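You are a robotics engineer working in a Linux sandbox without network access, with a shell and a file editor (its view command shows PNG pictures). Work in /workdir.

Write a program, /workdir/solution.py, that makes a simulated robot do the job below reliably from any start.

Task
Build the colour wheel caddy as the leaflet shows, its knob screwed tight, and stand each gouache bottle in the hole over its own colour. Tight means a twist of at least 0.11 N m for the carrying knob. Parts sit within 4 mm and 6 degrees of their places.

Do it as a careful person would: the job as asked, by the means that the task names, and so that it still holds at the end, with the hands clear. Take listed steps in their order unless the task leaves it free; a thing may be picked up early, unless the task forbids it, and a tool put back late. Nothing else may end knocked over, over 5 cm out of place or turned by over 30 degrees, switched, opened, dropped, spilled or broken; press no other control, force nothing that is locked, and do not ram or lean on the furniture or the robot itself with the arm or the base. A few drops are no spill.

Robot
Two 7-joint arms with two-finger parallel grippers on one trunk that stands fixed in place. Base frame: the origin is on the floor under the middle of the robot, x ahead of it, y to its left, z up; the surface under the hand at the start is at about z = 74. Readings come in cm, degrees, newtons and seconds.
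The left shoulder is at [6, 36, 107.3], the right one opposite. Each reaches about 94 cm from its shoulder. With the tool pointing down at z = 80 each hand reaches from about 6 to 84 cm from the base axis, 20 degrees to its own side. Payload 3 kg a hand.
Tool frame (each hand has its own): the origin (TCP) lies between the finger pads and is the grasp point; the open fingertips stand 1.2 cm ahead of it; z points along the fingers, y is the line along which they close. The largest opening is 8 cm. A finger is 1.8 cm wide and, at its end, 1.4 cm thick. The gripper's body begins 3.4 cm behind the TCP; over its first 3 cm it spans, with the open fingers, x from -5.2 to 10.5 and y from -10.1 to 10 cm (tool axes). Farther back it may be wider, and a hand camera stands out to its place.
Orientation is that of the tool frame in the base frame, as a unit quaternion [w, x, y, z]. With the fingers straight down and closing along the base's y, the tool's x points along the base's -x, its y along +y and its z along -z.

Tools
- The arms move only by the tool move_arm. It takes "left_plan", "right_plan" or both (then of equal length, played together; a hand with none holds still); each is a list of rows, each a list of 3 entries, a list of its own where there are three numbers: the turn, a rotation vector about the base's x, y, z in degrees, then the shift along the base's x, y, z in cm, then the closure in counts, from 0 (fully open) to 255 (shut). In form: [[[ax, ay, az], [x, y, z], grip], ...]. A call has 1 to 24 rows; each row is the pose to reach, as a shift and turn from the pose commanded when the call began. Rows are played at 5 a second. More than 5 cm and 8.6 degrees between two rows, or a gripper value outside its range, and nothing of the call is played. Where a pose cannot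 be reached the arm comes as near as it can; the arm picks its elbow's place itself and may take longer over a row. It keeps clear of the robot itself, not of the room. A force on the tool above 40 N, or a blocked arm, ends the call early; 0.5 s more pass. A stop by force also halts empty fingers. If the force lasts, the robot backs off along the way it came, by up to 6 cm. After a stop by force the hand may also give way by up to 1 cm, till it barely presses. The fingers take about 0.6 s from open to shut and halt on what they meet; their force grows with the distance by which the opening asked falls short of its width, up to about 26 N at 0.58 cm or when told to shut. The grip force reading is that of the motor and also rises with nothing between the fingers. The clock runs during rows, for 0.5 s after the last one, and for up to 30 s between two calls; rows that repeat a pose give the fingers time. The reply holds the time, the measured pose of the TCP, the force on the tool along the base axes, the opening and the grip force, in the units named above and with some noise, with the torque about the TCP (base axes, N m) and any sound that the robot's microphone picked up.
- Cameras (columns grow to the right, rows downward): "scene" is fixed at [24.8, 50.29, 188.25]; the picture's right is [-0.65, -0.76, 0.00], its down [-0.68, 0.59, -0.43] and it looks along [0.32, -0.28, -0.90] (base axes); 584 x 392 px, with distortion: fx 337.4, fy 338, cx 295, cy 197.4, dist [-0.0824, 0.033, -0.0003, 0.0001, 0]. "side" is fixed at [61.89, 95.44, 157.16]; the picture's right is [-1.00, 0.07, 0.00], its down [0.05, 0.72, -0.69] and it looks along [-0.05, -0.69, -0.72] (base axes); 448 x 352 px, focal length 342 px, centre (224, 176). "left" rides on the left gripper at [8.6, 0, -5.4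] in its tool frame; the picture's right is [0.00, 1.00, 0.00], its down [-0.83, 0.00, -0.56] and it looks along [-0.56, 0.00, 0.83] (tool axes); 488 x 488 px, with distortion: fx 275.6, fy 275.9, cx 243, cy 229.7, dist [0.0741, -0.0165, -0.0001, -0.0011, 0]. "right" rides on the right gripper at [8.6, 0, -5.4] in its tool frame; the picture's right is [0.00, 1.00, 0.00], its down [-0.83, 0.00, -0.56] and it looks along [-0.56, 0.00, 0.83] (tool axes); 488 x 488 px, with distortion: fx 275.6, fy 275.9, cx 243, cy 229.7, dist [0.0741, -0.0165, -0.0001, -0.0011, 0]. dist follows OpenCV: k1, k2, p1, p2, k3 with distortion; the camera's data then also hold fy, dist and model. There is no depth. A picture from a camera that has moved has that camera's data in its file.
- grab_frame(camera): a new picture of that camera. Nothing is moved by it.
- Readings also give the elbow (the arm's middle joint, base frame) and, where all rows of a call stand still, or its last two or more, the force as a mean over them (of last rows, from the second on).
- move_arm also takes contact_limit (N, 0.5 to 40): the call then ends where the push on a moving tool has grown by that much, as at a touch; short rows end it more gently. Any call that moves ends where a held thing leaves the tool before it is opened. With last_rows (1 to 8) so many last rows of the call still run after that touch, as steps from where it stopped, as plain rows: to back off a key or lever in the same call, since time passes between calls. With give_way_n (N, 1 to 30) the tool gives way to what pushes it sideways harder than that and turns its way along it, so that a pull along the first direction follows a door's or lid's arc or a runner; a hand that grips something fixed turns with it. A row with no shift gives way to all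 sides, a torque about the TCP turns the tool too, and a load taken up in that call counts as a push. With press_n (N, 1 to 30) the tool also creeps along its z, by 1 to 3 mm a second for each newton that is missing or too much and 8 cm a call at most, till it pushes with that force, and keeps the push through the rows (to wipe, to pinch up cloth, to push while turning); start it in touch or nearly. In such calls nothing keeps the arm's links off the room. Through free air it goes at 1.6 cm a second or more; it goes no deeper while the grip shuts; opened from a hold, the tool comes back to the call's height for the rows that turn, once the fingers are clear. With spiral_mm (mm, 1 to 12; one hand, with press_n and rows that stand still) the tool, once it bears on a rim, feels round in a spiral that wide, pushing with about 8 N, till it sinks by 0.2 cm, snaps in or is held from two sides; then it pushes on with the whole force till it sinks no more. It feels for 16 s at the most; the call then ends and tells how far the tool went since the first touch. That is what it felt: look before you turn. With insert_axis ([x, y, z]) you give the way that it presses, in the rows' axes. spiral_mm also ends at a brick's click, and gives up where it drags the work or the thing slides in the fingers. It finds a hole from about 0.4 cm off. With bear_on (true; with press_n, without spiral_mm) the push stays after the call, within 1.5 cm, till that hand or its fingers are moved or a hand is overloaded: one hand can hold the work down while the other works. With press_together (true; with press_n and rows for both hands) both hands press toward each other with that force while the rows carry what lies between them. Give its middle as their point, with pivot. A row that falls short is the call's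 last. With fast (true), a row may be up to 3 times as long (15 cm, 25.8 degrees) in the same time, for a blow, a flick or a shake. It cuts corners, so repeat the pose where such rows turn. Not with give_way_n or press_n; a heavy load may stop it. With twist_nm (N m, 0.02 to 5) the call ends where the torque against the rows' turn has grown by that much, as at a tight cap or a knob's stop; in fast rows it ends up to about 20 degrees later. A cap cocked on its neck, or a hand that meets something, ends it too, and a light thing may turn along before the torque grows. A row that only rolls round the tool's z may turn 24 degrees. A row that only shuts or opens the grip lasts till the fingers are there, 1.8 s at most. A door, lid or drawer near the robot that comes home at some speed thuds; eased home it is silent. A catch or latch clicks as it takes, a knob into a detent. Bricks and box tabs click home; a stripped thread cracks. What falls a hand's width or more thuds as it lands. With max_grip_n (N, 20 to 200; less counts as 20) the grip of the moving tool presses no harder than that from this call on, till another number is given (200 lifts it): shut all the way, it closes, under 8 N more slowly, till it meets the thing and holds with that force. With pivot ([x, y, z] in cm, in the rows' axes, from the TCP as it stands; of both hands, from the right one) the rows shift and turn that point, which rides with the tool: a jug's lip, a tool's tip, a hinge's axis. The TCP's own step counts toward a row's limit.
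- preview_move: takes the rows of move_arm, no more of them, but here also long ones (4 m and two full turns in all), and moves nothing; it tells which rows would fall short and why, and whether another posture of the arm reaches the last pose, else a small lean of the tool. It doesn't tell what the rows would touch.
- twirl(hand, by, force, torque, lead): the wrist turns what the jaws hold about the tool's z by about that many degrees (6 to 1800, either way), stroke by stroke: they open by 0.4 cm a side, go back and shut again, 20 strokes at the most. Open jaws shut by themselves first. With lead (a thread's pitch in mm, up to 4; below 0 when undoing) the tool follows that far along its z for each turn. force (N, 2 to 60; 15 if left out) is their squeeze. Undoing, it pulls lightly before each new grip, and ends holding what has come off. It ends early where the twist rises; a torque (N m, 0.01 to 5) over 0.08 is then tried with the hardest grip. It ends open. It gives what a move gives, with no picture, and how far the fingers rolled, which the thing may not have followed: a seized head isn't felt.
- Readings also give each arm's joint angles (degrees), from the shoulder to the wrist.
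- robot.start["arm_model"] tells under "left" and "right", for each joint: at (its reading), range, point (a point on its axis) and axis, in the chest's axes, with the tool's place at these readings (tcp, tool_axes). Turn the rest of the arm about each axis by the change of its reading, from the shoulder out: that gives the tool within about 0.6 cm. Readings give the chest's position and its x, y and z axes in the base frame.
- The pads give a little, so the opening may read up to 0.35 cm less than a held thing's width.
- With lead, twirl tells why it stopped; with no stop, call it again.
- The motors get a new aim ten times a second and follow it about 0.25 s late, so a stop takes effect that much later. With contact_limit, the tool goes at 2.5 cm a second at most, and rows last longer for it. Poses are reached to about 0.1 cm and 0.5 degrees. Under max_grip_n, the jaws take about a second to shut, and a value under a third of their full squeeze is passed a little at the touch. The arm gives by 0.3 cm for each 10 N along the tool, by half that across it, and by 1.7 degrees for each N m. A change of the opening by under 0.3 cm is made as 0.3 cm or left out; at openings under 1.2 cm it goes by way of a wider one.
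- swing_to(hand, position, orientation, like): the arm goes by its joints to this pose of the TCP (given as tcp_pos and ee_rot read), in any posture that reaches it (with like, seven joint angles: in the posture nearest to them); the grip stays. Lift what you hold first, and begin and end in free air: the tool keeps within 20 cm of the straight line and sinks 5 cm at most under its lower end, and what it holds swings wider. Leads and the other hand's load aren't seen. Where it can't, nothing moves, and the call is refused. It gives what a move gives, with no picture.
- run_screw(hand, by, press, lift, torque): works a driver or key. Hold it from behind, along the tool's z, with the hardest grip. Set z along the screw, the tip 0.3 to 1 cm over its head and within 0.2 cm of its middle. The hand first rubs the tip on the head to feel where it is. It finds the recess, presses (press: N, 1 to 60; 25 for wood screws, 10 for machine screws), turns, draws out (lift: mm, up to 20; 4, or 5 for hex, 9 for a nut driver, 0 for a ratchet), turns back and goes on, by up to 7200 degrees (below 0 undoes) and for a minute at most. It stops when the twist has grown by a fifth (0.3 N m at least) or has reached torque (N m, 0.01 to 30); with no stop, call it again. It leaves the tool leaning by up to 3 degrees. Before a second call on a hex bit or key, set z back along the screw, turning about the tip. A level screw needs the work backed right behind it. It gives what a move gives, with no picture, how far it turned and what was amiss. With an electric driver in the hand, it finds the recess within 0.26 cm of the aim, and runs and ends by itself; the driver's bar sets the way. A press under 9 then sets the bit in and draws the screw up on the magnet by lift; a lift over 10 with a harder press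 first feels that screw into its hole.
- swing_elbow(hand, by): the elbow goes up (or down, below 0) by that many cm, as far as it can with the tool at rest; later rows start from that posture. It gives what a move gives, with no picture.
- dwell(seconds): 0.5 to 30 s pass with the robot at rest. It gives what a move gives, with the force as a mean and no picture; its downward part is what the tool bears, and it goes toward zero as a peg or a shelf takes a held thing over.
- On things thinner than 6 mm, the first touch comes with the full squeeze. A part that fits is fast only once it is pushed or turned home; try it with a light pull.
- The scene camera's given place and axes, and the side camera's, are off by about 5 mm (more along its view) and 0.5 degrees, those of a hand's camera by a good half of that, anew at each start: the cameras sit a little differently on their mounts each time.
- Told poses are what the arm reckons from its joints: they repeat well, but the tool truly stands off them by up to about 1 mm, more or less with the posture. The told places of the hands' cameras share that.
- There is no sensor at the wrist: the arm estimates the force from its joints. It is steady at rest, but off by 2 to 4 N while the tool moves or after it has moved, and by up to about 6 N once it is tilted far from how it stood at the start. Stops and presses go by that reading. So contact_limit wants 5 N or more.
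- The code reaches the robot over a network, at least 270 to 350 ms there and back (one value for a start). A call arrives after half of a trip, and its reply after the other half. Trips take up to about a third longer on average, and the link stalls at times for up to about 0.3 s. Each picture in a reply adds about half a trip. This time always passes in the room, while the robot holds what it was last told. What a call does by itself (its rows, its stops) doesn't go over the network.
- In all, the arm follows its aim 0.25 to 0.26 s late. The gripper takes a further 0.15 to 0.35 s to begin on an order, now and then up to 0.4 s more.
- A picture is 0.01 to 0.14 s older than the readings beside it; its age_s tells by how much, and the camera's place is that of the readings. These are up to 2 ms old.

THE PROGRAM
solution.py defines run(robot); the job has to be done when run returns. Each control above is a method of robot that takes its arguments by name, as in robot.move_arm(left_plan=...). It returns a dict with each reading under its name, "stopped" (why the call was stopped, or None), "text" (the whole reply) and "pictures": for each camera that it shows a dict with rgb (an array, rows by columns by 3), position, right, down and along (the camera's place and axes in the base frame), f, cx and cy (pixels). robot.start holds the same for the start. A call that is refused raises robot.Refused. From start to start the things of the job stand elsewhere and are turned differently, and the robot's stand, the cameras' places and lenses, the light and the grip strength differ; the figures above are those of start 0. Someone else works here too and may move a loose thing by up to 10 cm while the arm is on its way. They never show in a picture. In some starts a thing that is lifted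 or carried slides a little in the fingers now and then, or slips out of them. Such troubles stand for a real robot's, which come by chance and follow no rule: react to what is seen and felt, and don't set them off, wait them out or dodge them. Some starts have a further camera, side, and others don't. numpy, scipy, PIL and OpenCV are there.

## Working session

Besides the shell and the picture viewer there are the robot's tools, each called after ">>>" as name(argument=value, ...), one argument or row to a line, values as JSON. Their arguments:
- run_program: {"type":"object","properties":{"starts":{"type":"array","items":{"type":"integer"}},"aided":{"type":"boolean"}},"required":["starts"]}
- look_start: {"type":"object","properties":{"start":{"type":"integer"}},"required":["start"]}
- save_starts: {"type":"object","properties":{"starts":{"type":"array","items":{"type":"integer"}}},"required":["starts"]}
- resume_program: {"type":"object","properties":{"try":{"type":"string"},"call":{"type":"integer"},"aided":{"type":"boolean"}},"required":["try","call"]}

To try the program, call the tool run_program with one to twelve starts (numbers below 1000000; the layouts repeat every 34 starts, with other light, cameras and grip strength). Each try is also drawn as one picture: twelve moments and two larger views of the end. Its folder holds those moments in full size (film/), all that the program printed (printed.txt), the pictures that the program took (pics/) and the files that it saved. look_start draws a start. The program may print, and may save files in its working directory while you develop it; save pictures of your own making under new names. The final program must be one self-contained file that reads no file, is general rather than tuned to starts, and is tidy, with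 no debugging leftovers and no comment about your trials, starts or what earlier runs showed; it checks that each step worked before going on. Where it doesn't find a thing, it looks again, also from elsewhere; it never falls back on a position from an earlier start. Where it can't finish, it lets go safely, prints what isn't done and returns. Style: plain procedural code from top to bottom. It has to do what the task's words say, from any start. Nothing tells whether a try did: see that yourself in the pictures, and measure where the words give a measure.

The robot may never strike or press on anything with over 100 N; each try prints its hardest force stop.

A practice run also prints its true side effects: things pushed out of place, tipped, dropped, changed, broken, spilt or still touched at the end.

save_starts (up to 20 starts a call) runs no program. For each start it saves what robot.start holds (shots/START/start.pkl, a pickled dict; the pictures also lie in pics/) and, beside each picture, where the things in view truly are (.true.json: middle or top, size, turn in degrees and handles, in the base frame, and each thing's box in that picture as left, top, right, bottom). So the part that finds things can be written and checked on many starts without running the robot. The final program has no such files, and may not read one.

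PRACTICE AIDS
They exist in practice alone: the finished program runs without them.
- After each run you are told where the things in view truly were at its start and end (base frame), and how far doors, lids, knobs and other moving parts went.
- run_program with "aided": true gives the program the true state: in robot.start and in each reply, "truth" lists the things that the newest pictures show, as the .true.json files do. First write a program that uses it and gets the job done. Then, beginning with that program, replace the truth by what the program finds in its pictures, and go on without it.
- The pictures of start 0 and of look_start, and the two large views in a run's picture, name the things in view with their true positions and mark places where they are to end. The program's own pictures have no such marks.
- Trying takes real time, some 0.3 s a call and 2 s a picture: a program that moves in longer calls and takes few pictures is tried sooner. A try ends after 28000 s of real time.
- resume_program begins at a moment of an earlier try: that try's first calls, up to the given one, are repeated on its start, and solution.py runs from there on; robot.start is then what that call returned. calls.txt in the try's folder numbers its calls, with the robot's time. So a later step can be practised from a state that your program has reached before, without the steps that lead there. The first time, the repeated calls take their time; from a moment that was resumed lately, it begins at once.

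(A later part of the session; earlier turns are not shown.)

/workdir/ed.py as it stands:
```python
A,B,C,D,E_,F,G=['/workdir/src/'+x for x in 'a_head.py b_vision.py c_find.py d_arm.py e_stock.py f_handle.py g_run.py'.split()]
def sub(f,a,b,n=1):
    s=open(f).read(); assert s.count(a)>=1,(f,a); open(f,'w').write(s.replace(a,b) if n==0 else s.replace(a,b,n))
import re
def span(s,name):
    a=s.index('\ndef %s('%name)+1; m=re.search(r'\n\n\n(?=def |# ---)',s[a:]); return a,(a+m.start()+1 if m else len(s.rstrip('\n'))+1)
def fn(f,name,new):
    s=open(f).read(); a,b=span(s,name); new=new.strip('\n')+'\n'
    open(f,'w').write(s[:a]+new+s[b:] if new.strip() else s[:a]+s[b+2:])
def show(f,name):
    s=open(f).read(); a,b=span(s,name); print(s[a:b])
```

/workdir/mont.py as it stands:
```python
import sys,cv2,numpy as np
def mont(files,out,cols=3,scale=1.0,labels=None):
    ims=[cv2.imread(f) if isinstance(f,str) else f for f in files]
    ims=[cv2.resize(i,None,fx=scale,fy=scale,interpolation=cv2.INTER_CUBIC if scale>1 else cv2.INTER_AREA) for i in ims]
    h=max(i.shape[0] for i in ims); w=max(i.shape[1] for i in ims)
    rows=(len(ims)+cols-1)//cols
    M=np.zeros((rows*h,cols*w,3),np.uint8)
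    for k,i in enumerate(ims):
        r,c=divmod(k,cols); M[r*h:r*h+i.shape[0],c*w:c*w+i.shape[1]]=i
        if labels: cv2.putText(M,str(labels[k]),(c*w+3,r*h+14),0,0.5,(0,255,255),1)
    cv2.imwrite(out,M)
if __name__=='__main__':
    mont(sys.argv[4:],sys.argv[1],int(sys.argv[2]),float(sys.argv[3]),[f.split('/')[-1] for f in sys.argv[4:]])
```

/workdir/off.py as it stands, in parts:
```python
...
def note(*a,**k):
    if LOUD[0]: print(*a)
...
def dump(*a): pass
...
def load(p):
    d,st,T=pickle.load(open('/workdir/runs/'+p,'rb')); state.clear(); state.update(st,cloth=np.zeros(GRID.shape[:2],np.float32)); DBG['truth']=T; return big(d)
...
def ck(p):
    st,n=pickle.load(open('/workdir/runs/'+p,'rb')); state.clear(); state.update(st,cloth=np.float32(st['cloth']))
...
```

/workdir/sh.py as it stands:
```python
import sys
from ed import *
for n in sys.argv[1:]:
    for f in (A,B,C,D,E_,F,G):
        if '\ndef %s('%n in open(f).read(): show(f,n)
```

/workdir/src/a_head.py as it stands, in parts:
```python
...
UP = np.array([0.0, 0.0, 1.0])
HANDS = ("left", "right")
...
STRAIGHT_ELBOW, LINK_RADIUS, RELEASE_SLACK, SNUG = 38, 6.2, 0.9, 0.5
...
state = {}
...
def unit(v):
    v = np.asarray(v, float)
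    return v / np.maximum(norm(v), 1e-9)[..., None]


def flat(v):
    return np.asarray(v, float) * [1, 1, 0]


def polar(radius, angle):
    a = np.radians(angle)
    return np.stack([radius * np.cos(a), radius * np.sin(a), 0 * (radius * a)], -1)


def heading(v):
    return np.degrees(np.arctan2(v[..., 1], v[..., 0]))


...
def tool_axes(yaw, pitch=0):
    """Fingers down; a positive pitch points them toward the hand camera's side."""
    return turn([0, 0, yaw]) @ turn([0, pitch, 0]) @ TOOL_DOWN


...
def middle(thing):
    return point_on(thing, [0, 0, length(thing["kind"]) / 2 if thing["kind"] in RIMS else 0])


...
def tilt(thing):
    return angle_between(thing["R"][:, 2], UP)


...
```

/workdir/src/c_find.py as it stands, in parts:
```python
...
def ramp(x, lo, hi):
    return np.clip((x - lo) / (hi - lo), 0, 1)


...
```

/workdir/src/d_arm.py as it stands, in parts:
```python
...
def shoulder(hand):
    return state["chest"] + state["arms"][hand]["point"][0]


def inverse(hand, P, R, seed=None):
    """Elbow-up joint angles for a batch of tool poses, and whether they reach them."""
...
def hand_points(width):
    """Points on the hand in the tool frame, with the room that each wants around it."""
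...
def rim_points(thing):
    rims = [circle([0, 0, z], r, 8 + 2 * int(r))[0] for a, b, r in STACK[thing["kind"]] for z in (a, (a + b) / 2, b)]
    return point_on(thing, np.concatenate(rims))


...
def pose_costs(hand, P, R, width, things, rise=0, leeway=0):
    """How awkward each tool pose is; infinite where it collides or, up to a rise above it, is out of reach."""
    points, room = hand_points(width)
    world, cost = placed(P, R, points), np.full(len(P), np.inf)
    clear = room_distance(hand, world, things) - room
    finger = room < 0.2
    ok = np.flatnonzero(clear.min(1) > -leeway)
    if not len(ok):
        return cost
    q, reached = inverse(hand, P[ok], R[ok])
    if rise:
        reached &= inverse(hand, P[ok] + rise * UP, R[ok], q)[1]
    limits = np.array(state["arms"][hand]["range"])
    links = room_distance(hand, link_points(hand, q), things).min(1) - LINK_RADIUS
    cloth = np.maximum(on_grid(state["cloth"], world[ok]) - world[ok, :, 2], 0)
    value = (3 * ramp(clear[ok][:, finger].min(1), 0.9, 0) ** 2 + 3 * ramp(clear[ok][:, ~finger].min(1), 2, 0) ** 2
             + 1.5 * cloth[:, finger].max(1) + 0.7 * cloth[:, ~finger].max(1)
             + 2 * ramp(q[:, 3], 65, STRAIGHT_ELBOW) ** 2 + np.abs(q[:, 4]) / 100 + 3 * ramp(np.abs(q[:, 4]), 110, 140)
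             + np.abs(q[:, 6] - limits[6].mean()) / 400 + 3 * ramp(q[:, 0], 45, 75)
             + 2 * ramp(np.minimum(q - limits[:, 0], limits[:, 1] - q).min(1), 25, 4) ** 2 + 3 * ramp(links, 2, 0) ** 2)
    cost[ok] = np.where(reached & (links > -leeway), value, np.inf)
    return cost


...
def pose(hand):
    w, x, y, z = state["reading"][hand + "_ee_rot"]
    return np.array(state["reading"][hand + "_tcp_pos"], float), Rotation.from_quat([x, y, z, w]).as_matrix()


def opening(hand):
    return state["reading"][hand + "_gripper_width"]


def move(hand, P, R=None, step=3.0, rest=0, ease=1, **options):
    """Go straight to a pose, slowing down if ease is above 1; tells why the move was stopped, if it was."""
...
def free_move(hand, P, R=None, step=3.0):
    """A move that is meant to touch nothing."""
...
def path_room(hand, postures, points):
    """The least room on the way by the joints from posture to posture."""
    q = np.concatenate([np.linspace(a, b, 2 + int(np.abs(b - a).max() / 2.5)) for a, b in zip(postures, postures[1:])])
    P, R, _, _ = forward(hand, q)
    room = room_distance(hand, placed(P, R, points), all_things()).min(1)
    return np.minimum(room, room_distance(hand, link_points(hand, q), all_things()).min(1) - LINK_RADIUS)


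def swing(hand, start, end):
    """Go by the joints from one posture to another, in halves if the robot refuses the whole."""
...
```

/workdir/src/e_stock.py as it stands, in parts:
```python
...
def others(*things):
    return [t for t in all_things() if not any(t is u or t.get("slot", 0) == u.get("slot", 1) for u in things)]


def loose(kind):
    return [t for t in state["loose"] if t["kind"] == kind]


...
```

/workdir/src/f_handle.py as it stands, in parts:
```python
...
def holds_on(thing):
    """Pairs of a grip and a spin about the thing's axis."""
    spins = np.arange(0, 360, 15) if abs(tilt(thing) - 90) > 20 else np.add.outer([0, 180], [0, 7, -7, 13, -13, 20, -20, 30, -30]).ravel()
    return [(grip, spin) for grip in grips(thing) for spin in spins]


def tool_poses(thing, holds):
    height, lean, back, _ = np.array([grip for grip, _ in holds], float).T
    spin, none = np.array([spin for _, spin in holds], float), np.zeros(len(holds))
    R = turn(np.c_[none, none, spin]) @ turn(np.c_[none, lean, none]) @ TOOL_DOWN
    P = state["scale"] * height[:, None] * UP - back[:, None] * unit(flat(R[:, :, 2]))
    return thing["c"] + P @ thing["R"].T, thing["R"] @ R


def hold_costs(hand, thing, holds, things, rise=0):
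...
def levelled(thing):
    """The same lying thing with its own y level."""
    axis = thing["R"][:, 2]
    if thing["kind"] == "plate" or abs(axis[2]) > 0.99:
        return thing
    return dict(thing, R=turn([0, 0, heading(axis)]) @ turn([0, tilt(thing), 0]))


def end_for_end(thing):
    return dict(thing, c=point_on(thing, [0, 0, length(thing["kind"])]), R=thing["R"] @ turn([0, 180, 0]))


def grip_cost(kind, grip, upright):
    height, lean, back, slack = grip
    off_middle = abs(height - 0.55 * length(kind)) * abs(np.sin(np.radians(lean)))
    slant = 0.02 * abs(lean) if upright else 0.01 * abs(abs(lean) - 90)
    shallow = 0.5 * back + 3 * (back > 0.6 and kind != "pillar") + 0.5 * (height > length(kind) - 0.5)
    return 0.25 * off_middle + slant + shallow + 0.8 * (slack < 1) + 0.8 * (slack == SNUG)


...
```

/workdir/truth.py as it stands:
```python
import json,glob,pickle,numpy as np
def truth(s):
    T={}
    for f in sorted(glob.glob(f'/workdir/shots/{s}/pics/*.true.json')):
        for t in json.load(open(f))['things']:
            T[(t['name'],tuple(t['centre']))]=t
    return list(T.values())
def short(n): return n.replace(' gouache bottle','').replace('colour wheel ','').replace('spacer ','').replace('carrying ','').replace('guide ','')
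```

```bash
cd /workdir && cat > t82.py <<'EOF'
from off import *
import glob
for f in sorted(glob.glob('runs/0[56][0189]_*/c_*.pkl')):
    try: st,n=pickle.load(open(f,'rb'))
    except Exception as e: continue
    for h in HANDS:
        q=np.array(st['reading'][h+'_joint angles'])
        if abs(q[2])>15 or abs(q[5])<12: print(f[5:],h,q,st['reading'][h+'_tcp_pos'])
EOF
python3 t82.py; cat > t83.py <<'EOF'
from off import *
ck('061_start272/c_0172.pkl')
th=loose('pillar')[0]; print(middle(th),tilt(th),heading(th['R'][:,2]))
for hand in HANDS:
  for s in (th,end_for_end(th)):
    s=levelled(s); holds=holds_on(th)
    c=hold_costs(hand,s,holds,others(th),8)+[grip_cost('pillar',g,False) for g,_ in holds]
    P,R=tool_poses(s,holds); seen=set()
    for k in np.argsort(c):
        key=(holds[k][0][1],)
        if key in seen or not np.isfinite(c[k]): continue
        seen.add(key); print(hand,holds[k][0][:2],holds[k][1],'%.1f'%c[k],R[k][:,2],inverse(hand,P[k:k+1],R[k:k+1])[0].round())
EOF
python3 t83.py
```

```text
050_start217/c_0143.pkl left [  35.    25.     0.   120.1  -19.1    5.  -158.4] [59.75, -4.37, 91.83]
050_start217/c_0348.pkl right [ 49.3  21.7 -23.9 103.   10.1  57.4  83.2] [62.66, -6.15, 99.29]
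050_start217/c_0409.pkl right [  4.3  27.3  26.  105.2 -15.9  50.6 -96.6] [62.92, -6.16, 93.27]
050_start222/c_0112.pkl left [  18.7   28.5    2.6  112.7  -24.7    9.7 -151.1] [70.61, 8.53, 92.3]
050_start222/c_0352.pkl left [   1.8   38.9   27.    76.7  -17.8   68.9 -170. ] [73.6, 9.82, 99.79]
050_start222/c_0413.pkl left [  5.1  41.4  21.5  80.2 -15.7  61.1 -78.5] [73.8, 9.74, 93.79]
050_start224/c_0151.pkl left [ 15.9  20.6   1.9 124.4  41.2   7.4 -50.7] [67.91, 20.27, 92.01]
050_start224/c_0395.pkl left [ -10.4   28.4   30.4   95.3  -15.5   61.1 -168.8] [70.37, 18.43, 99.06]
050_start224/c_0456.pkl left [ -13.9   34.1   34.2   97.9  -22.3   55.2 -134.7] [70.36, 18.32, 93.19]
050_start235/c_0114.pkl left [ 26.   21.8   1.7 122.9  11.5   5.6 -14.1] [65.15, 6.4, 93.33]
050_start235/c_0347.pkl right [ 49.   38.7 -22.9  73.9  14.7  70.2  81. ] [67.36, 3.79, 101.02]
050_start235/c_0401.pkl right [  14.6   43.    26.1   77.1  -19.9   64.3 -100.4] [67.33, 4.17, 95.06]
050_start238/c_0381.pkl left [ -10.1   10.2   25.3  116.8   -5.6   54.2 -174.1] [62.1, 21.84, 100.42]
050_start238/c_0790.pkl left [ 50.8  23.5  -7.7 138.3 -45.   10.4  87.6] [40.94, -0.09, 79.28]
050_start247/c_0109.pkl right [  29.4   30.8    4.7  108.7  -13.8   11.  -166.5] [65.31, 5.35, 92.79]
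050_start247/c_0169.pkl left [ 25.   23.5   0.7 118.9  34.1   9.8 -44. ] [67.51, 9.51, 92.86]
050_start247/c_0359.pkl left [   0.4   32.3   31.4   87.5  -17.7   65.4 -172.1] [68.51, 6.36, 100.64]
050_start249/c_0113.pkl right [ 32.6  22.6   2.  122.1  23.3   6.3 -29.1] [61.75, -0.66, 92.57]
050_start249/c_0173.pkl left [ 32.9  20.4   0.1 123.8  41.8   8.8 -51.5] [61.75, 4.29, 92.45]
050_start249/c_0342.pkl right [ 50.4  30.7 -21.7  87.2  11.8  64.4  81.1] [64.25, 1.73, 100.59]
050_start249/c_0417.pkl right [   8.2   36.6   30.6   90.4  -21.3   58.3 -102.5] [64.36, 1.73, 94.42]
050_start253/c_0111.pkl right [ 24.2  21.9   5.8 124.3  34.5   5.4 -43.9] [63.55, -7.12, 91.48]
050_start253/c_0340.pkl right [ 49.3  28.5 -25.4  93.9  13.6  60.7  80.4] [65.56, -4.31, 99.01]
050_start253/c_0408.pkl right [   3.3   34.6   28.8   95.2  -19.5   55.3 -101.9] [66.16, -4.67, 93.01]
050_start253/c_0627.pkl right [ 26.2  12.7   5.7 130.6  36.    8.5 -46.4] [59.66, -6.3, 95.7]
050_start253/c_0695.pkl right [ 17.5  52.6 -25.6  91.3  -0.7 -10.4  26.4] [87.56, -40.0, 90.98]
051_start249/c_0778.pkl right [  17.7   58.9   -4.9   77.1  -27.     5.1 -144. ] [85.96, -12.81, 83.48]
051_start249/c_0794.pkl right [  19.1   57.4   -6.3   79.5  -25.5    4.5 -144.4] [85.4, -12.79, 83.92]
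051_start249/c_0810.pkl right [  19.5   55.6   -6.9   82.4  -29.8    3.1 -139.2] [84.31, -12.6, 84.03]
058_start209/c_0141.pkl left [ 20.8  17.    1.7 127.7  49.5   9.4 -62.6] [64.38, 16.19, 92.67]
058_start209/c_0396.pkl left [  -6.1   22.5   29.6  100.5  -12.7   60.  -169.6] [66.79, 13.94, 101.02]
058_start209/c_0478.pkl left [  -5.8   27.6   29.1  102.9  -16.5   53.7 -103.4] [66.9, 13.84, 94.91]
058_start209/c_0623.pkl right [ 40.3   9.4   2.  142.9   4.1   7.8  -6.8] [45.98, -0.07, 90.47]
058_start227/c_0111.pkl right [ 32.8  19.7   0.3 124.5  41.9   8.7 -51.9] [61.43, -4.39, 92.74]
058_start227/c_0382.pkl right [ 50.   26.6 -23.3  94.7  11.4  61.2  83.2] [63.85, -2.33, 99.96]
058_start244/c_0111.pkl right [ 29.8  20.5   2.2 124.7  25.6   5.8 -31.3] [62.38, -4.11, 92.95]
058_start244/c_0141.pkl left [ 32.   22.5   1.7 122.4  13.3   5.4 -16.9] [62.04, 0.56, 92.92]
058_start244/c_0361.pkl left [   9.    33.    30.4   85.7  -17.7   66.2 -169.2] [64.62, -1.66, 100.8]
058_start244/c_0437.pkl left [   6.1   38.3   33.5   88.5  -23.2   60.2 -116. ] [64.83, -1.66, 94.64]
058_start252/c_0000.pkl right [-14.4 -52.  -43.1 163.5 -36.6  64.7 -26.8] [23.23, -61.54, 100.41]
058_start252/c_0108.pkl right [ 23.2  26.9   0.  118.3   0.3   4.8  -0.4] [68.78, -9.06, 91.38]
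058_start252/c_0312.pkl right [ 42.6  36.1 -24.4  81.5  15.3  65.5  81.9] [71.2, -6.7, 99.14]
058_start252/c_0395.pkl right [  -2.9   43.7   35.8   83.6  -27.6   61.4 -149.7] [71.35, -6.79, 92.95]
058_start252/c_0550.pkl right [ 25.4  18.    1.  124.3   3.1   8.1  -4.6] [64.81, -7.2, 95.74]
058_start252/c_0612.pkl right [ 21.6  18.2   1.9 122.8  23.8  10.7 -31.9] [66.87, -11.62, 95.71]
058_start257/c_0323.pkl left [ -14.7   17.4   29.4  109.4  -10.1   55.3 -174.4] [65.95, 22.48, 99.75]
058_start258/c_0169.pkl left [ 15.2  21.1   2.7 124.2  41.4   7.1 -51. ] [68.04, 20.24, 91.8]
058_start258/c_0370.pkl left [ -10.6   28.2   30.5   95.6  -15.9   60.8 -168.7] [70.37, 18.51, 99.07]
058_start259/c_0149.pkl left [ 20.2  15.3   3.5 129.   56.9  11.9 -75.1] [62.5, 14.97, 92.61]
058_start259/c_0319.pkl right [ 51.3  47.6 -19.9  60.   14.7  74.7  83.2] [64.89, 12.67, 99.72]
058_start259/c_0373.pkl right [ 28.9  50.3  17.5  63.2 -14.1  68.9 -56.9] [64.98, 12.8, 94.06]
058_start260/c_0112.pkl left [ 25.1  21.5   2.1 123.9  38.5   6.4 -47. ] [64.9, 10.13, 91.81]
058_start260/c_0306.pkl right [ 49.5  44.7 -22.   66.   15.9  72.1  84.9] [67.27, 7.77, 99.51]
058_start260/c_0369.pkl right [  14.9   51.1   32.6   68.1  -26.8   68.3 -141.9] [67.47, 7.89, 93.47]
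058_start261/c_0111.pkl right [ 30.8  19.8   2.2 124.4  41.2   8.1 -52.1] [61.59, -4.46, 92.74]
058_start261/c_0322.pkl right [ 49.6  26.4 -23.   93.9  11.6  62.2  83.1] [63.91, -2.29, 100.57]
058_start262/c_0110.pkl left [ 19.9  20.7   4.  124.5  19.3   5.6 -25. ] [66.37, 11.63, 93.14]
058_start262/c_0330.pkl right [ 46.   48.9 -18.8  55.6  14.3  77.5  84.8] [68.53, 8.84, 100.98]
058_start262/c_0398.pkl right [  21.8   52.1   23.9   60.3  -19.7   71.2 -100.1] [68.6, 9.0, 95.0]
058_start263/c_0114.pkl left [  24.8   24.2    4.6  122.4  -11.2    3.5 -171.7] [63.15, 2.17, 91.75]
058_start263/c_0310.pkl left [   7.4   33.9   30.8   86.6  -18.2   64.8 -168.9] [65.3, -0.52, 99.43]
058_start264/c_0213.pkl left [ 21.6  14.3  -1.1 130.7  54.8  11.8 -71. ] [62.82, 18.55, 92.52]
058_start264/c_0317.pkl left [  -9.6   19.3   30.7  106.7  -11.5   57.  -174.1] [65.23, 16.33, 100.03]
058_start264/c_0378.pkl left [ -13.1   25.2   34.3  109.2  -18.5   50.6 -126.2] [65.27, 16.24, 94.2]
059_start257/c_0798.pkl right [  17.4   70.7   -8.3   58.4  -47.2    3.8 -120. ] [89.93, -11.92, 82.46]
060_start265/c_0176.pkl left [ 23.5  19.2   0.  125.4  41.2   7.9 -50.7] [65.6, 14.28, 92.73]
060_start265/c_0343.pkl left [  -5.6   27.3   30.5   95.5  -15.2   61.7 -170. ] [68.36, 12.87, 100.01]
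060_start266/c_0113.pkl right [ 29.1  20.5   1.2 123.6  46.4   9.5 -58.8] [62.97, -7.1, 92.05]
060_start266/c_0143.pkl left [  29.    26.7    3.2  116.8  -17.8    6.9 -161.8] [63.14, -2.24, 92.21]
060_start266/c_0330.pkl left [  12.9   38.1   29.6   79.2  -19.6   67.4 -170.1] [65.35, -4.83, 99.72]
060_start266/c_0721.pkl right [ 10.2  18.8  14.6 140.6  42.6   3.4 -63.3] [54.9, -17.64, 83.82]
060_start266/c_0738.pkl right [  8.8  18.9  15.9 140.7  40.7   3.  -61.5] [54.92, -17.55, 83.84]
060_start267/c_0110.pkl left [  19.2   20.8    4.8  126.2   -8.4    3.1 -174.4] [64.6, 8.65, 92.64]
060_start267/c_0310.pkl right [ 49.7  40.6 -22.   71.2  14.7  70.6  83.6] [66.83, 6.1, 100.62]
060_start268/c_0109.pkl right [ 35.   31.7   0.1 107.8  -5.8  10.8   7.9] [65.18, 6.25, 92.29]
060_start268/c_0304.pkl left [  -1.5   28.8   30.8   92.2  -15.8   63.7 -168.9] [67.68, 8.58, 100.7]
060_start269/c_0109.pkl right [ 31.5  26.6   1.3 115.1   2.6   8.3  -4.2] [64.8, 1.52, 93.3]
060_start269/c_0139.pkl left [ 26.4  21.9   2.5 122.2  22.7   6.5 -28.9] [65.09, 6.24, 93.38]
060_start269/c_0181.pkl left [ 41.7  29.7 -41.8 150.2 -50.2 -23.3  55.2] [50.48, 29.61, 79.11]
060_start269/c_0365.pkl right [ 47.9  38.5 -21.3  74.   14.   70.   81.6] [67.35, 3.82, 100.96]
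060_start269/c_0419.pkl right [  13.2   42.8   27.2   77.6  -19.9   64.2 -105.3] [67.47, 3.64, 95.18]
060_start270/c_0110.pkl left [ 28.2  24.8   2.  119.6  12.3   6.1 -16.4] [65.03, 3.2, 92.27]
060_start270/c_0299.pkl right [ 48.6  36.6 -23.4  79.6  14.9  66.7  82.6] [67.48, 1.22, 99.63]
060_start270/c_0360.pkl right [ 15.4  39.9  20.6  82.6 -14.9  59.8 -65.2] [67.67, 1.27, 93.72]
060_start271/c_0321.pkl left [  -1.6   38.7   28.1   77.5  -18.6   68.4 -167.9] [74.58, 12.91, 99.75]
060_start273/c_0136.pkl left [ 23.4  28.5   0.7 113.8   1.    7.6  -1.5] [70.28, 7.44, 92.26]
060_start273/c_0301.pkl right [ 40.2  53.9 -18.4  47.1  14.8  80.8  86.4] [72.62, 4.86, 100.62]
060_start273/c_0362.pkl right [  16.2   57.5   29.9   53.7  -26.2   74.3 -160.4] [72.68, 4.9, 94.19]
060_start274/c_0176.pkl left [ 27.8  20.3   3.2 125.1  42.3   6.9 -52.1] [62.52, 6.93, 92.01]
060_start274/c_0310.pkl right [ 52.1  35.8 -23.1  81.3  14.5  65.8  83.3] [64.76, 4.63, 99.34]
060_start274/c_0402.pkl right [   7.    44.9   37.7   82.   -29.2   62.7 -146.6] [65.11, 5.16, 93.36]
060_start274/c_0478.pkl right [ 37.3  18.6   0.4 123.    6.2   8.4  -8.1] [58.73, 3.99, 96.09]
060_start275/c_0114.pkl left [ 24.6  23.    2.1 121.4  17.5   5.6 -21.8] [66.55, 7.85, 93.05]
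060_start275/c_0312.pkl left [   2.1   33.5   30.8   84.8  -18.    66.6 -169.7] [68.97, 5.47, 100.96]
060_start275/c_0381.pkl left [  3.   36.7  28.3  88.7 -19.1  58.5 -98.3] [69.22, 5.5, 94.99]
060_start276/c_0316.pkl right [ 46.5  39.  -23.   75.2  15.5  68.6  83.1] [69.1, 0.84, 99.91]
061_start272/c_0192.pkl left [ -74.6   36.7   74.6  158.  -111.1   37.   105.2] [42.25, 26.4, 81.6]
061_start272/c_0197.pkl left [ -78.9   39.7   78.6  159.  -109.3   40.   102. ] [42.25, 26.35, 82.59]
061_start277/c_0171.pkl left [ 22.2  16.6   0.2 128.1  48.    9.8 -60.4] [64.14, 16.17, 92.77]
061_start277/c_0373.pkl left [  -6.4   22.4   30.    99.6  -12.5   61.4 -174.7] [66.83, 14.0, 101.69]
061_start277/c_0599.pkl right [ 39.3   9.3   3.  143.    3.5   7.5  -6.3] [45.97, -0.02, 90.59]
061_start278/c_0142.pkl left [  27.4   22.5    3.7  122.7  -12.     4.9 -169.2] [62.0, 0.54, 92.93]
061_start278/c_0366.pkl left [  10.3   32.7   28.7   85.7  -16.5   66.1 -169.4] [64.58, -1.7, 100.75]
061_start279/c_0206.pkl left [  19.4   16.2    3.8  134.5    0.3   -0.5 -182.3] [61.74, 12.06, 92.32]
061_start279/c_0310.pkl left [  -3.2   21.8   30.4  103.3  -12.7   58.  -172.6] [64.31, 9.97, 100.0]
061_start280/c_0123.pkl left [ 24.5  27.9   1.8 115.3  14.2   7.1 -18.7] [68.9, 6.59, 91.77]
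061_start280/c_0317.pkl left [   4.2   38.9   30.    78.9  -19.6   67.  -169.7] [70.89, 4.19, 99.18]
061_start281/c_0141.pkl left [ 24.   23.6   1.7 118.7  32.2  10.  -42.9] [67.57, 9.41, 92.81]
061_start281/c_0172.pkl left [ 27.   23.4  -1.7 120.3 -23.7   7.3  30.7] [65.42, 5.3, 92.76]
061_start281/c_0369.pkl left [   0.6   32.2   31.3   87.8  -18.    64.7 -171.6] [68.54, 6.2, 100.52]
061_start282/c_0128.pkl left [ 16.9  28.8   1.7 114.5  16.4   7.1 -21.8] [72.68, 15.48, 91.38]
061_start282/c_0326.pkl left [  -2.7   38.6   29.2   79.2  -19.5   66.5 -168.8] [74.5, 12.87, 99.16]
061_start282/c_0502.pkl right [ 38.2  11.7   4.  142.7   3.2   5.7  -6.1] [46.01, 0.0, 88.98]
061_start283/c_0113.pkl right [ 31.1  22.9   3.4 122.2  20.8   5.3 -26.6] [61.91, -0.56, 92.54]
061_start283/c_0179.pkl left [ 29.8  20.6   3.1 125.2  32.7   5.  -39.5] [61.85, 4.26, 92.45]
061_start283/c_0358.pkl right [ 50.5  30.8 -22.   87.1  12.3  64.7  81.1] [64.17, 1.79, 100.5]
061_start284/c_0323.pkl left [  -7.1   23.8   30.    98.6  -13.5   61.3 -173.4] [67.67, 14.82, 101.08]
061_start285/c_0143.pkl right [ 26.   18.    4.  127.4  53.9   9.9 -70.3] [60.94, -8.92, 91.52]
061_start285/c_0173.pkl left [  34.5   25.4    0.5  120.1  -18.4    4.8 -159.7] [59.76, -4.33, 91.52]
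061_start285/c_0348.pkl right [ 49.7  21.9 -24.6 103.2  10.7  57.3  82.6] [62.61, -6.22, 99.12]
061_start285/c_0570.pkl right [ 25.4   8.5   2.4 134.9  44.7  10.7 -58.2] [59.02, -11.75, 95.77]
061_start286/c_0202.pkl left [  31.3   35.2    1.4  103.8   -1.3   10.9 -179.8] [68.61, -4.13, 91.28]
061_start286/c_0266.pkl right [  46.8   62.6    0.1   64.9   -8.    10.8 -170.9] [65.5, 28.39, 88.09]
061_start286/c_0313.pkl right [ 39.2  12.    2.9 142.4   2.1   6.1  -4.6] [45.99, 0.07, 88.87]
061_start286/c_0537.pkl right [ 42.8  35.6 -24.   82.3  15.1  65.3  84.3] [70.79, -6.56, 99.01]
061_start286/c_0860.pkl right [ 26.2  18.1  -1.4 123.5 -23.7  10.1  31.6] [64.39, -6.83, 95.52]
061_start287/c_0111.pkl right [ 26.1  21.9   3.8 122.9  43.3   8.9 -56.5] [63.48, -7.22, 91.4]
061_start287/c_0339.pkl right [ 49.2  28.1 -25.2  94.5  13.3  60.2  81.2] [65.47, -4.49, 99.0]
061_start287/c_0432.pkl right [  5.2  33.4  26.8  96.4 -17.5  54.4 -89.5] [65.6, -4.25, 93.07]
[44.11 26.52 75.08] 89.86710749481801 8.44070767705958
left (2.8, -90) 0 1.7 [ 0.  0. -1.] [[ 14.  21.  -0. 154.  -0.   5.  23.]]
left (2.8, 90) 180 1.8 [ 0.  0. -1.] [[  14.   21.   -0.  154.   -0.    5. -157.]]
left (2.8, -75) 0 2.0 [-0.25 -0.04 -0.97] [[ 13.  22.   0. 146.  12.  27.  11.]]
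left (2.8, -69) 0 2.7 [-0.35 -0.05 -0.93] [[ 12.  23.   0. 142.  13.  36.   9.]]
left (2.8, -65) 0 3.3 [-0.42 -0.06 -0.91] [[ 12.  24.   0. 139.  13.  41.   9.]]
left (2.8, -55) 0 4.0 [-0.57 -0.08 -0.82] [[ 10.  28.   0. 131.  13.  54.   8.]]
left (2.8, 90) 180 1.7 [ 0.  0. -1.] [[ 14.  21.  -0. 154.  -0.   5.  23.]]
left (2.8, -90) 0 1.8 [ 0.  0. -1.] [[  14.   21.   -0.  154.   -0.    5. -157.]]
left (2.8, 75) 180 2.5 [ 0.26  0.04 -0.97] [[ 27.  25.  -5. 159.  18. -18.  13.]]
left (2.8, -75) 0 2.6 [ 0.26  0.04 -0.97] [[  27.   25.   -5.  159.   18.  -18. -167.]]
left (2.8, -69) 0 4.1 [ 0.36  0.05 -0.93] [[  28.   28.   -4.  161.   21.  -28. -167.]]
left (2.8, 69) 180 4.4 [ 0.36  0.05 -0.93] [[ 28.  28.  -4. 161.  21. -28.  13.]]
left (4.1, -55) 0 7.1 [ 0.57  0.08 -0.82] [[  16.   20.   -0.  150. -148.   26.   -9.]]
left (2.8, -65) -7 7.4 [ 0.4   0.17 -0.9 ] [[  12.   21.   -0.  146. -123.   17.  -41.]]
left (2.8, -48) 0 8.0 [ 0.66  0.1  -0.74] [[  18.   20.   -0.  152. -149.   35.   -6.]]
left (2.8, -44) 0 9.0 [ 0.71  0.11 -0.69] [[  19.   21.   -0.  154. -149.   41.   -4.]]
right (2.8, 90) 180 3.0 [ 0.  0. -1.] [[  59.   58.   -0.   77.   -0.   46. -130.]]
right (2.8, -90) 0 3.0 [ 0.  0. -1.] [[59. 58. -0. 77. -0. 46. 50.]]
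right (2.8, -75) 0 3.3 [-0.25 -0.04 -0.97] [[56. 65.  0. 61. 12. 65. 42.]]
right (2.8, -69) 0 4.4 [-0.35 -0.05 -0.93] [[55. 70.  0. 51. 16. 74. 40.]]
right (2.8, -65) 0 6.0 [-0.42 -0.06 -0.91] [[54. 76.  0. 40. 18. 82. 40.]]
right (2.8, -90) 0 3.0 [ 0.  0. -1.] [[  59.   58.   -0.   77.   -0.   46. -130.]]
right (2.8, 90) 180 3.0 [ 0.  0. -1.] [[59. 58. -0. 77. -0. 46. 50.]]
right (2.8, -75) 0 3.5 [ 0.26  0.04 -0.97] [[  60.   54.   -1.   86.  -22.   32. -111.]]
right (2.8, 75) 180 3.6 [ 0.26  0.04 -0.97] [[ 60.  54.  -1.  86. -22.  32.  69.]]
right (2.8, -69) 0 3.7 [ 0.36  0.05 -0.93] [[  61.   54.   -1.   87.  -33.   30. -100.]]
right (2.8, -65) 0 3.9 [ 0.42  0.06 -0.91] [[ 61.  54.  -1.  88. -42.  29. -93.]]
right (2.8, -55) 0 4.3 [ 0.57  0.08 -0.82] [[ 61.  53.  -1.  89. -63.  30. -74.]]
right (2.8, 69) 180 4.4 [ 0.36  0.05 -0.93] [[ 61.  54.  -1.  87. -33.  30.  80.]]
right (2.8, -48) 0 5.5 [ 0.66  0.1  -0.74] [[ 62.  54.  -1.  89. -75.  33. -62.]]
right (2.8, 65) 180 5.9 [ 0.42  0.06 -0.91] [[ 61.  54.  -1.  88. -42.  29.  87.]]
right (2.8, -44) 0 6.6 [ 0.71  0.11 -0.69] [[ 63.  54.  -1.  89. -81.  36. -57.]]
```

```bash
cd /workdir && cat > /tmp/p.py <<'EOF'
from ed import *
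fn(D, "travel", '''def find_way(hand, P, R):
    """The places to rise to and to sink from on the way to a pose, and the postures between them; None if no way is clear.

    At the end of the arm's reach, rising and sinking lean toward the shoulder.
    """
    here, axes = pose(hand)
    points = hand_points(opening(hand))[0]
    if state["held"]:
        points = np.r_[points, rim_points(state["held"])]
    hang = [-(points @ r[2]).min() for r in (axes, R)]
    middle_way = shoulder(hand) + polar(44, heading((here + P) / 2 - shoulder(hand)))
    now, most, best = np.array([state["reading"][hand + "_joint angles"]]), 0, None
    for lean, detour, level in product((0, 0.2), (0, 1), (13.5, 17.5, 22, 27)):
        places = [p + (UP + lean * unit(flat(shoulder(hand) - p))) * max(0, state["desk"] + level + h - p[2]) for p, h in zip((here, P), hang)]
        turned = [axes, R]
        if detour:
            places.insert(1, flat(middle_way) + UP * (state["desk"] + level + max(hang) + 4))
            turned.insert(1, tool_axes(heading(R[:, 1]) - 90))
        q, reached = inverse(hand, np.array(places), np.array(turned))
        if places[0][2] > here[2] + 0.3:
            q[:1], reached[:1] = inverse(hand, places[0][None], axes[None], now)
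        else:
            q[0], reached[0] = now[0], True
        if reached.all():
            room = path_room(hand, q, points)
            if room.min() > most:
                most, best = room.min(), (places, q)
            if room.min() > np.clip(min(room[0], room[-1]) - 0.3, 0.5, 2):
                note("travel", hand, P, "level", level, "detour", detour, "lean", lean, "room %.1f" % room.min(), "q", q[-1].round())  #D
                return places, q
    note("travel TIGHT", hand, P, "room %.1f" % most)  #D
    return best


def travel(hand, P, R):
    """Rise, swing over everything to above a pose, and sink to it; a cramped arm first goes to the middle of its reach."""
    way = find_way(hand, P, R)
    if not way:
        here = pose(hand)[0]
        for place, level in ((here, 16), (shoulder(hand) + polar(50, heading(here - shoulder(hand))), 28)):
            move(hand, flat(place) + max(here[2], state["desk"] + level) * UP, contact_limit=9)
        way = find_way(hand, P, R)
    if not way:
        raise RuntimeError(f"no clear way for the {hand} hand")
    places, q = way
    if places[0][2] > pose(hand)[0][2] + 0.3:
        free_move(hand, places[0], step=4)
    for start, end in zip(q, q[1:]):
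        swing(hand, start, end)
    if places[-1][2] > P[2] + 0.3:
        free_move(hand, P, R, 4)
''')
sub(D, "+ 2 * ramp(q[:, 3], 65, STRAIGHT_ELBOW) ** 2 + np.abs(q[:, 4]) / 100 + 3 * ramp(np.abs(q[:, 4]), 110, 140)\n             + np.abs(q[:, 6] - limits[6].mean()) / 400 + 3 * ramp(q[:, 0], 45, 75)",
 "+ 3 * ramp(q[:, 0], 45, 75) + 2 * ramp(q[:, 3], 65, STRAIGHT_ELBOW) ** 2 + 2 * ramp(q[:, 3], 153, 162)\n             + np.abs(q[:, 4]) / 100 + 3 * ramp(np.abs(q[:, 4]), 110, 140) + np.abs(q[:, 6] - limits[6].mean()) / 400")
EOF
PYTHONPATH=. python3 /tmp/p.py && python3 sh.py pose_costs | tail -9
```

```text
    cloth = np.maximum(on_grid(state["cloth"], world[ok]) - world[ok, :, 2], 0)
    value = (3 * ramp(clear[ok][:, finger].min(1), 0.9, 0) ** 2 + 3 * ramp(clear[ok][:, ~finger].min(1), 2, 0) ** 2
             + 1.5 * cloth[:, finger].max(1) + 0.7 * cloth[:, ~finger].max(1)
             + 3 * ramp(q[:, 0], 45, 75) + 2 * ramp(q[:, 3], 65, STRAIGHT_ELBOW) ** 2 + 2 * ramp(q[:, 3], 153, 162)
             + np.abs(q[:, 4]) / 100 + 3 * ramp(np.abs(q[:, 4]), 110, 140) + np.abs(q[:, 6] - limits[6].mean()) / 400
             + 2 * ramp(np.minimum(q - limits[:, 0], limits[:, 1] - q).min(1), 25, 4) ** 2 + 3 * ramp(links, 2, 0) ** 2)
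    cost[ok] = np.where(reached & (links > -leeway), value, np.inf)
    return cost
```

```bash
cd /workdir && cat > /tmp/p.py <<'EOF'
from ed import *
sub(D, '''        for place, level in ((here, 16), (shoulder(hand) + polar(50, heading(here - shoulder(hand))), 28)):
            move(hand, flat(place) + max(here[2], state["desk"] + level) * UP, contact_limit=9)
''', '''        for place in (here, shoulder(hand) + polar(50, heading(here - shoulder(hand)))):
            move(hand, flat(place) + max(here[2], state["desk"] + 27) * UP, step=1, contact_limit=9)
''')
EOF
PYTHONPATH=. python3 /tmp/p.py && cat > x_short.py <<'EOF'
EOF
cat build.py; grep -n "def checkpoint" -A22 dbg.py
```

```text
import glob,sys
# build.py [final] [checkpoint.pkl] [experiment.py]
src=''.join(open(f).read() for f in sorted(glob.glob('/workdir/src/*.py')))
if 'final' in sys.argv:
    src='\n'.join(l for l in src.split('\n') if not l.endswith('#D')).replace('  #F','')
else:
    src='\n'.join(l for l in src.split('\n') if not l.endswith('#F'))
    d=open('/workdir/dbg.py').read()
    for a in sys.argv[1:]:
        if a.endswith('.pkl'): d=d.replace('RESUME = None','RESUME = %r'%('/workdir/runs/'+a))
        if a.endswith('.py'): d+='\n'+open(a).read()
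    src+=d
compile(src,'solution.py','exec'); open('/workdir/solution.py','w').write(src); print(len(src.split('\n')),'lines')
45:def checkpoint(tag):
46-    note("CHECKPOINT", tag)
47-    pickle.dump(({k: (np.float16(v) if k == "cloth" else v) for k, v in state.items() if k != "robot"}, DBG["n"]), open("c_%04d.pkl" % DBG["n"], "wb"))
48-    DBG.setdefault("tags", []).append(tag)
49-    return DBG["tags"][-DBG.get("patience", 18):] == [tag] * DBG.get("patience", 18)
50-
51-
52-def resume(robot):
53-    grab = robot.grab_frame
54-    DBG["truth"] = robot.start.get("truth", [])
55-
56-    def spy(**k):
57-        r = grab(**k)
58-        new = DBG["new"] = r.get("truth", [])
59-        DBG["truth"] = new + [x for x in DBG["truth"] if not any(x["name"] == y["name"] and ("pillar" not in x["name"] or norm(np.array(x["centre"]) - y["centre"]) < 6) for y in new)]
60-        return r
61-    robot.grab_frame = spy
62-    if RESUME:
63-        st, DBG["n"] = pickle.load(open(RESUME, "rb"))
64-        state.update(st, cloth=np.float32(st["cloth"]))
65-    return RESUME
66-
67-
```

```bash
cd /workdir && echo "STEPS = STEPS[:1]" > x_short.py && python3 build.py 061_start272/c_0192.pkl x_short.py && python3 -c "
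import pickle
st,n=pickle.load(open('runs/061_start272/c_0192.pkl','rb')); print(st['held']['asides']); st['held']['asides']=0; pickle.dump((st,n),open('runs/061_start272/c_0192.pkl','wb'))"
```

```text
2352 lines
3
```

>>> resume_program(
  try="061_start272",
  call=192,
  aided=true,
)

```text
start 272: the program ran to its end; ended at 1184 s after 339 calls; force stops 0; side effects: none; picture: runs/062_start272/film.png
truly, at the start (base frame, cm): colour wheel base middle [62.1, 21.9, 79.4], turned 18.0 degrees; spacer pillar middle [35.8, 54.8, 76.8], turned 166.0 degrees; spacer pillar middle [41.1, 44.3, 76.8], turned -67.0 degrees; spacer pillar middle [32.6, 33.7, 76.8], turned 30.0 degrees; spacer pillar middle [44.1, 26.7, 74.8], turned 98.0 degrees; guide plate middle [66.3, 54.3, 75.7], turned -150.0 degrees; red gouache bottle middle [81.2, -5.7, 79.6], turned 145.0 degrees; orange gouache bottle middle [62.2, 5.6, 79.6], turned 154.0 degrees; yellow gouache bottle middle [65.2, -10.9, 79.6], turned 89.0 degrees; green gouache bottle middle [85.8, -18.5, 79.6], turned -27.0 degrees; teal gouache bottle middle [68.0, -28.1, 75.6], turned -175.0 degrees; blue gouache bottle middle [70.9, -0.8, 79.6], turned 101.0 degrees; purple gouache bottle middle [79.4, -11.9, 79.6], turned -36.0 degrees; pink gouache bottle middle [79.8, -26.4, 76.1], turned 15.0 degrees; carrying knob middle [59.3, -13.4, 76.2], turned 175.0 degrees; painted t-shirt middle [76.1, -34.2, 76.9], its own corners (two of the hem, then the upper outer ends) [[74.7, -26.2, 74.2], [76.3, -33.4, 74.1], [66.9, -40.1, 74.1], [83.1, -27.8, 74.1]], the middle of its top edge [74.7, -42.8, 74.5], 21% lying open
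truly, at the end (base frame, cm): colour wheel base middle [62.1, 21.9, 79.4], turned 18.0 degrees; spacer pillar middle [65.1, 20.4, 78.8], turned 119.0 degrees; spacer pillar middle [60.5, 18.9, 78.8], turned -179.0 degrees; spacer pillar middle [63.6, 25.0, 78.8], turned 53.0 degrees; spacer pillar middle [44.1, 26.6, 74.8], turned 98.0 degrees; guide plate middle [66.3, 54.3, 75.7], turned -150.0 degrees; red gouache bottle middle [81.2, -5.7, 79.6], turned 145.0 degrees; orange gouache bottle middle [62.2, 5.6, 79.6], turned 154.0 degrees; yellow gouache bottle middle [65.2, -10.9, 79.6], turned 89.0 degrees; green gouache bottle middle [85.8, -18.5, 79.6], turned -27.0 degrees; teal gouache bottle middle [68.0, -28.1, 75.6], turned -175.0 degrees; blue gouache bottle middle [70.9, -0.8, 79.6], turned 101.0 degrees; purple gouache bottle middle [79.4, -11.9, 79.6], turned -36.0 degrees; pink gouache bottle middle [79.8, -26.4, 76.1], turned 15.0 degrees; carrying knob middle [59.3, -13.9, 76.2], turned -127.0 degrees
Mishap: no clear way for the right hand
built 3 calls 531 real 1246
```

```bash
cd /workdir && head -40 runs/062_start272/log.txt | cut -c1-300; grep -E "MISHAP|PLAN" runs/062_start272/log.txt | cut -c1-200
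```

```text
 192 t 338.0 r 250 CHECKPOINT ['pillar 4']
 193 t 340.8 r 252 move_arm {} l [42.26, 26.37, 81.62] F [0.2, 0.16, 0.14] w 8.0  
 193 t 340.8 r 253 travel TIGHT left [ 42.49   5.29 103.08] room 0.0
 194 t 350.1 r 259 move_arm {'contact_limit': 9} l [42.23, 26.41, 101.08] F [-0.1, -0.2, 1.9] w 8.0  
 195 t 356.0 r 262 move_arm {'contact_limit': 9} l [54.37, 23.11, 101.02] F [-1.3, -1.1, 2.1] w 8.0  
 195 t 356.0 r 262 travel left [ 42.49   5.29 103.08] level 13.5 detour 0 lean 0 room 2.8 q [ 40.  -7.   0. 132.   1.  60.  14.]
 196 t 357.9 r 263 swing_to {'hand': 'left'} l [42.5, 5.18, 103.1] F [0.1, -0.6, 2.2] w 8.0  
 197 t 357.9 r 264 look left
 197 t 357.9 r 264 travel left [ 60.38   7.25 103.08] level 13.5 detour 0 lean 0 room 2.8 q [ 28.  16.   0. 102.   0.  67.   3.]
 198 t 360.3 r 265 swing_to {'hand': 'left'} l [60.42, 7.24, 103.05] F [-0.2, -1.6, 0.6] w 8.0  
 199 t 360.3 r 266 look left
 199 t 360.3 r 266 travel left [ 77.28   9.09 103.08] level 13.5 detour 0 lean 0 room 2.8 q [21. 53. -0. 42. -0. 90. -4.]
 200 t 363.7 r 268 swing_to {'hand': 'left'} l [77.37, 9.08, 103.05] F [-1.2, 0.2, 0.8] w 8.0  
 201 t 363.7 r 269 look left
 201 t 363.7 r 269 travel left [ 75.43  25.99 103.08] level 13.5 detour 0 lean 0 room 2.8 q [  9.  33.  -0.  76.  -1.  76. -16.]
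 202 t 366.2 r 270 swing_to {'hand': 'left'} l [75.5, 26.01, 103.08] F [-0.8, -0.3, 0.2] w 8.0  
 203 t 366.2 r 271 look left
 203 t 366.2 r 271 travel left [ 58.53  24.14 103.08] level 13.5 detour 0 lean 0 room 2.8 q [ 13.   3.  -0. 119.  -1.  62. -11.]
 204 t 369.8 r 273 swing_to {'hand': 'left'} l [58.59, 24.15, 103.06] F [-0.2, -1.5, 0.5] w 8.0  
 205 t 369.8 r 274 look left
 205 t 369.8 r 274 travel left [ 40.64  22.19 103.08] level 13.5 detour 0 lean 0 room 2.8 q [ 22. -25.  -0. 150.  -0.  61.  -3.]
 206 t 372.9 r 276 swing_to {'hand': 'left'} l [40.69, 22.18, 103.04] F [1.5, -1.4, 0.3] w 8.0  
 207 t 372.9 r 276 look left
 207 t 372.9 r 276 travel left [ 38.79  39.09 103.08] level 13.5 detour 0 lean 0 room 2.8 q [ -4. -34.  -0. 157.  -3.  62. -28.]
 208 t 375.2 r 278 swing_to {'hand': 'left'} l [38.78, 39.06, 103.04] F [0.4, -1.0, 0.9] w 8.0  
 209 t 375.2 r 278 look left
 209 t 375.2 r 278 travel left [ 56.68  41.04 103.08] level 13.5 detour 0 lean 0 room 2.8 q [ -5.  -2.  -0. 126.  -3.  60. -28.]
 210 t 378.4 r 280 swing_to {'hand': 'left'} l [56.65, 41.06, 103.07] F [-0.2, -1.0, 0.6] w 8.0  
 211 t 378.4 r 280 look left
 211 t 378.4 r 280 travel left [ 73.58  42.89 103.08] level 13.5 detour 0 lean 0 room 2.8 q [ -5.  28.  -0.  85.  -3.  72. -29.]
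 212 t 381.1 r 282 swing_to {'hand': 'left'} l [73.5, 42.91, 103.06] F [-0.8, -1.0, 1.5] w 8.0  
 213 t 381.1 r 283 look left
 213 t 381.1 r 283 travel left [ 71.73  59.79 103.08] level 13.5 detour 0 lean 0 room 2.8 q [-19.  32.  -0.  79.  -4.  73. -43.]
 214 t 383.8 r 284 swing_to {'hand': 'left'} l [71.73, 59.76, 103.1] F [-1.3, -1.3, 0.3] w 8.0  
 215 t 383.8 r 285 look left
 215 t 383.8 r 285 travel left [ 54.83  57.94 103.08] level 13.5 detour 0 lean 0 room 2.8 q [-23.   2.  -0. 121.  -4.  60. -46.]
 216 t 386.6 r 286 swing_to {'hand': 'left'} l [54.82, 57.89, 103.1] F [0.4, -0.1, 0.9] w 8.0  
 217 t 386.6 r 287 look left
 217 t 386.6 r 287 travel left [ 36.94  55.98 103.08] level 13.5 detour 0 lean 0 room 2.8 q [-31. -27.  -0. 152.  -5.  58. -53.]
 218 t 389.0 r 288 swing_to {'hand': 'left'} l [36.91, 55.91, 103.11] F [2.6, -1.2, -0.4] w 8.0  
 394 t 825.8 r 834 MISHAP no clear way for the right hand at call 394
 527 t1177.6 r1242 MISHAP no clear way for the right hand at call 527
 529 t1180.6 r1244 MISHAP no clear way for the right hand at call 529
```

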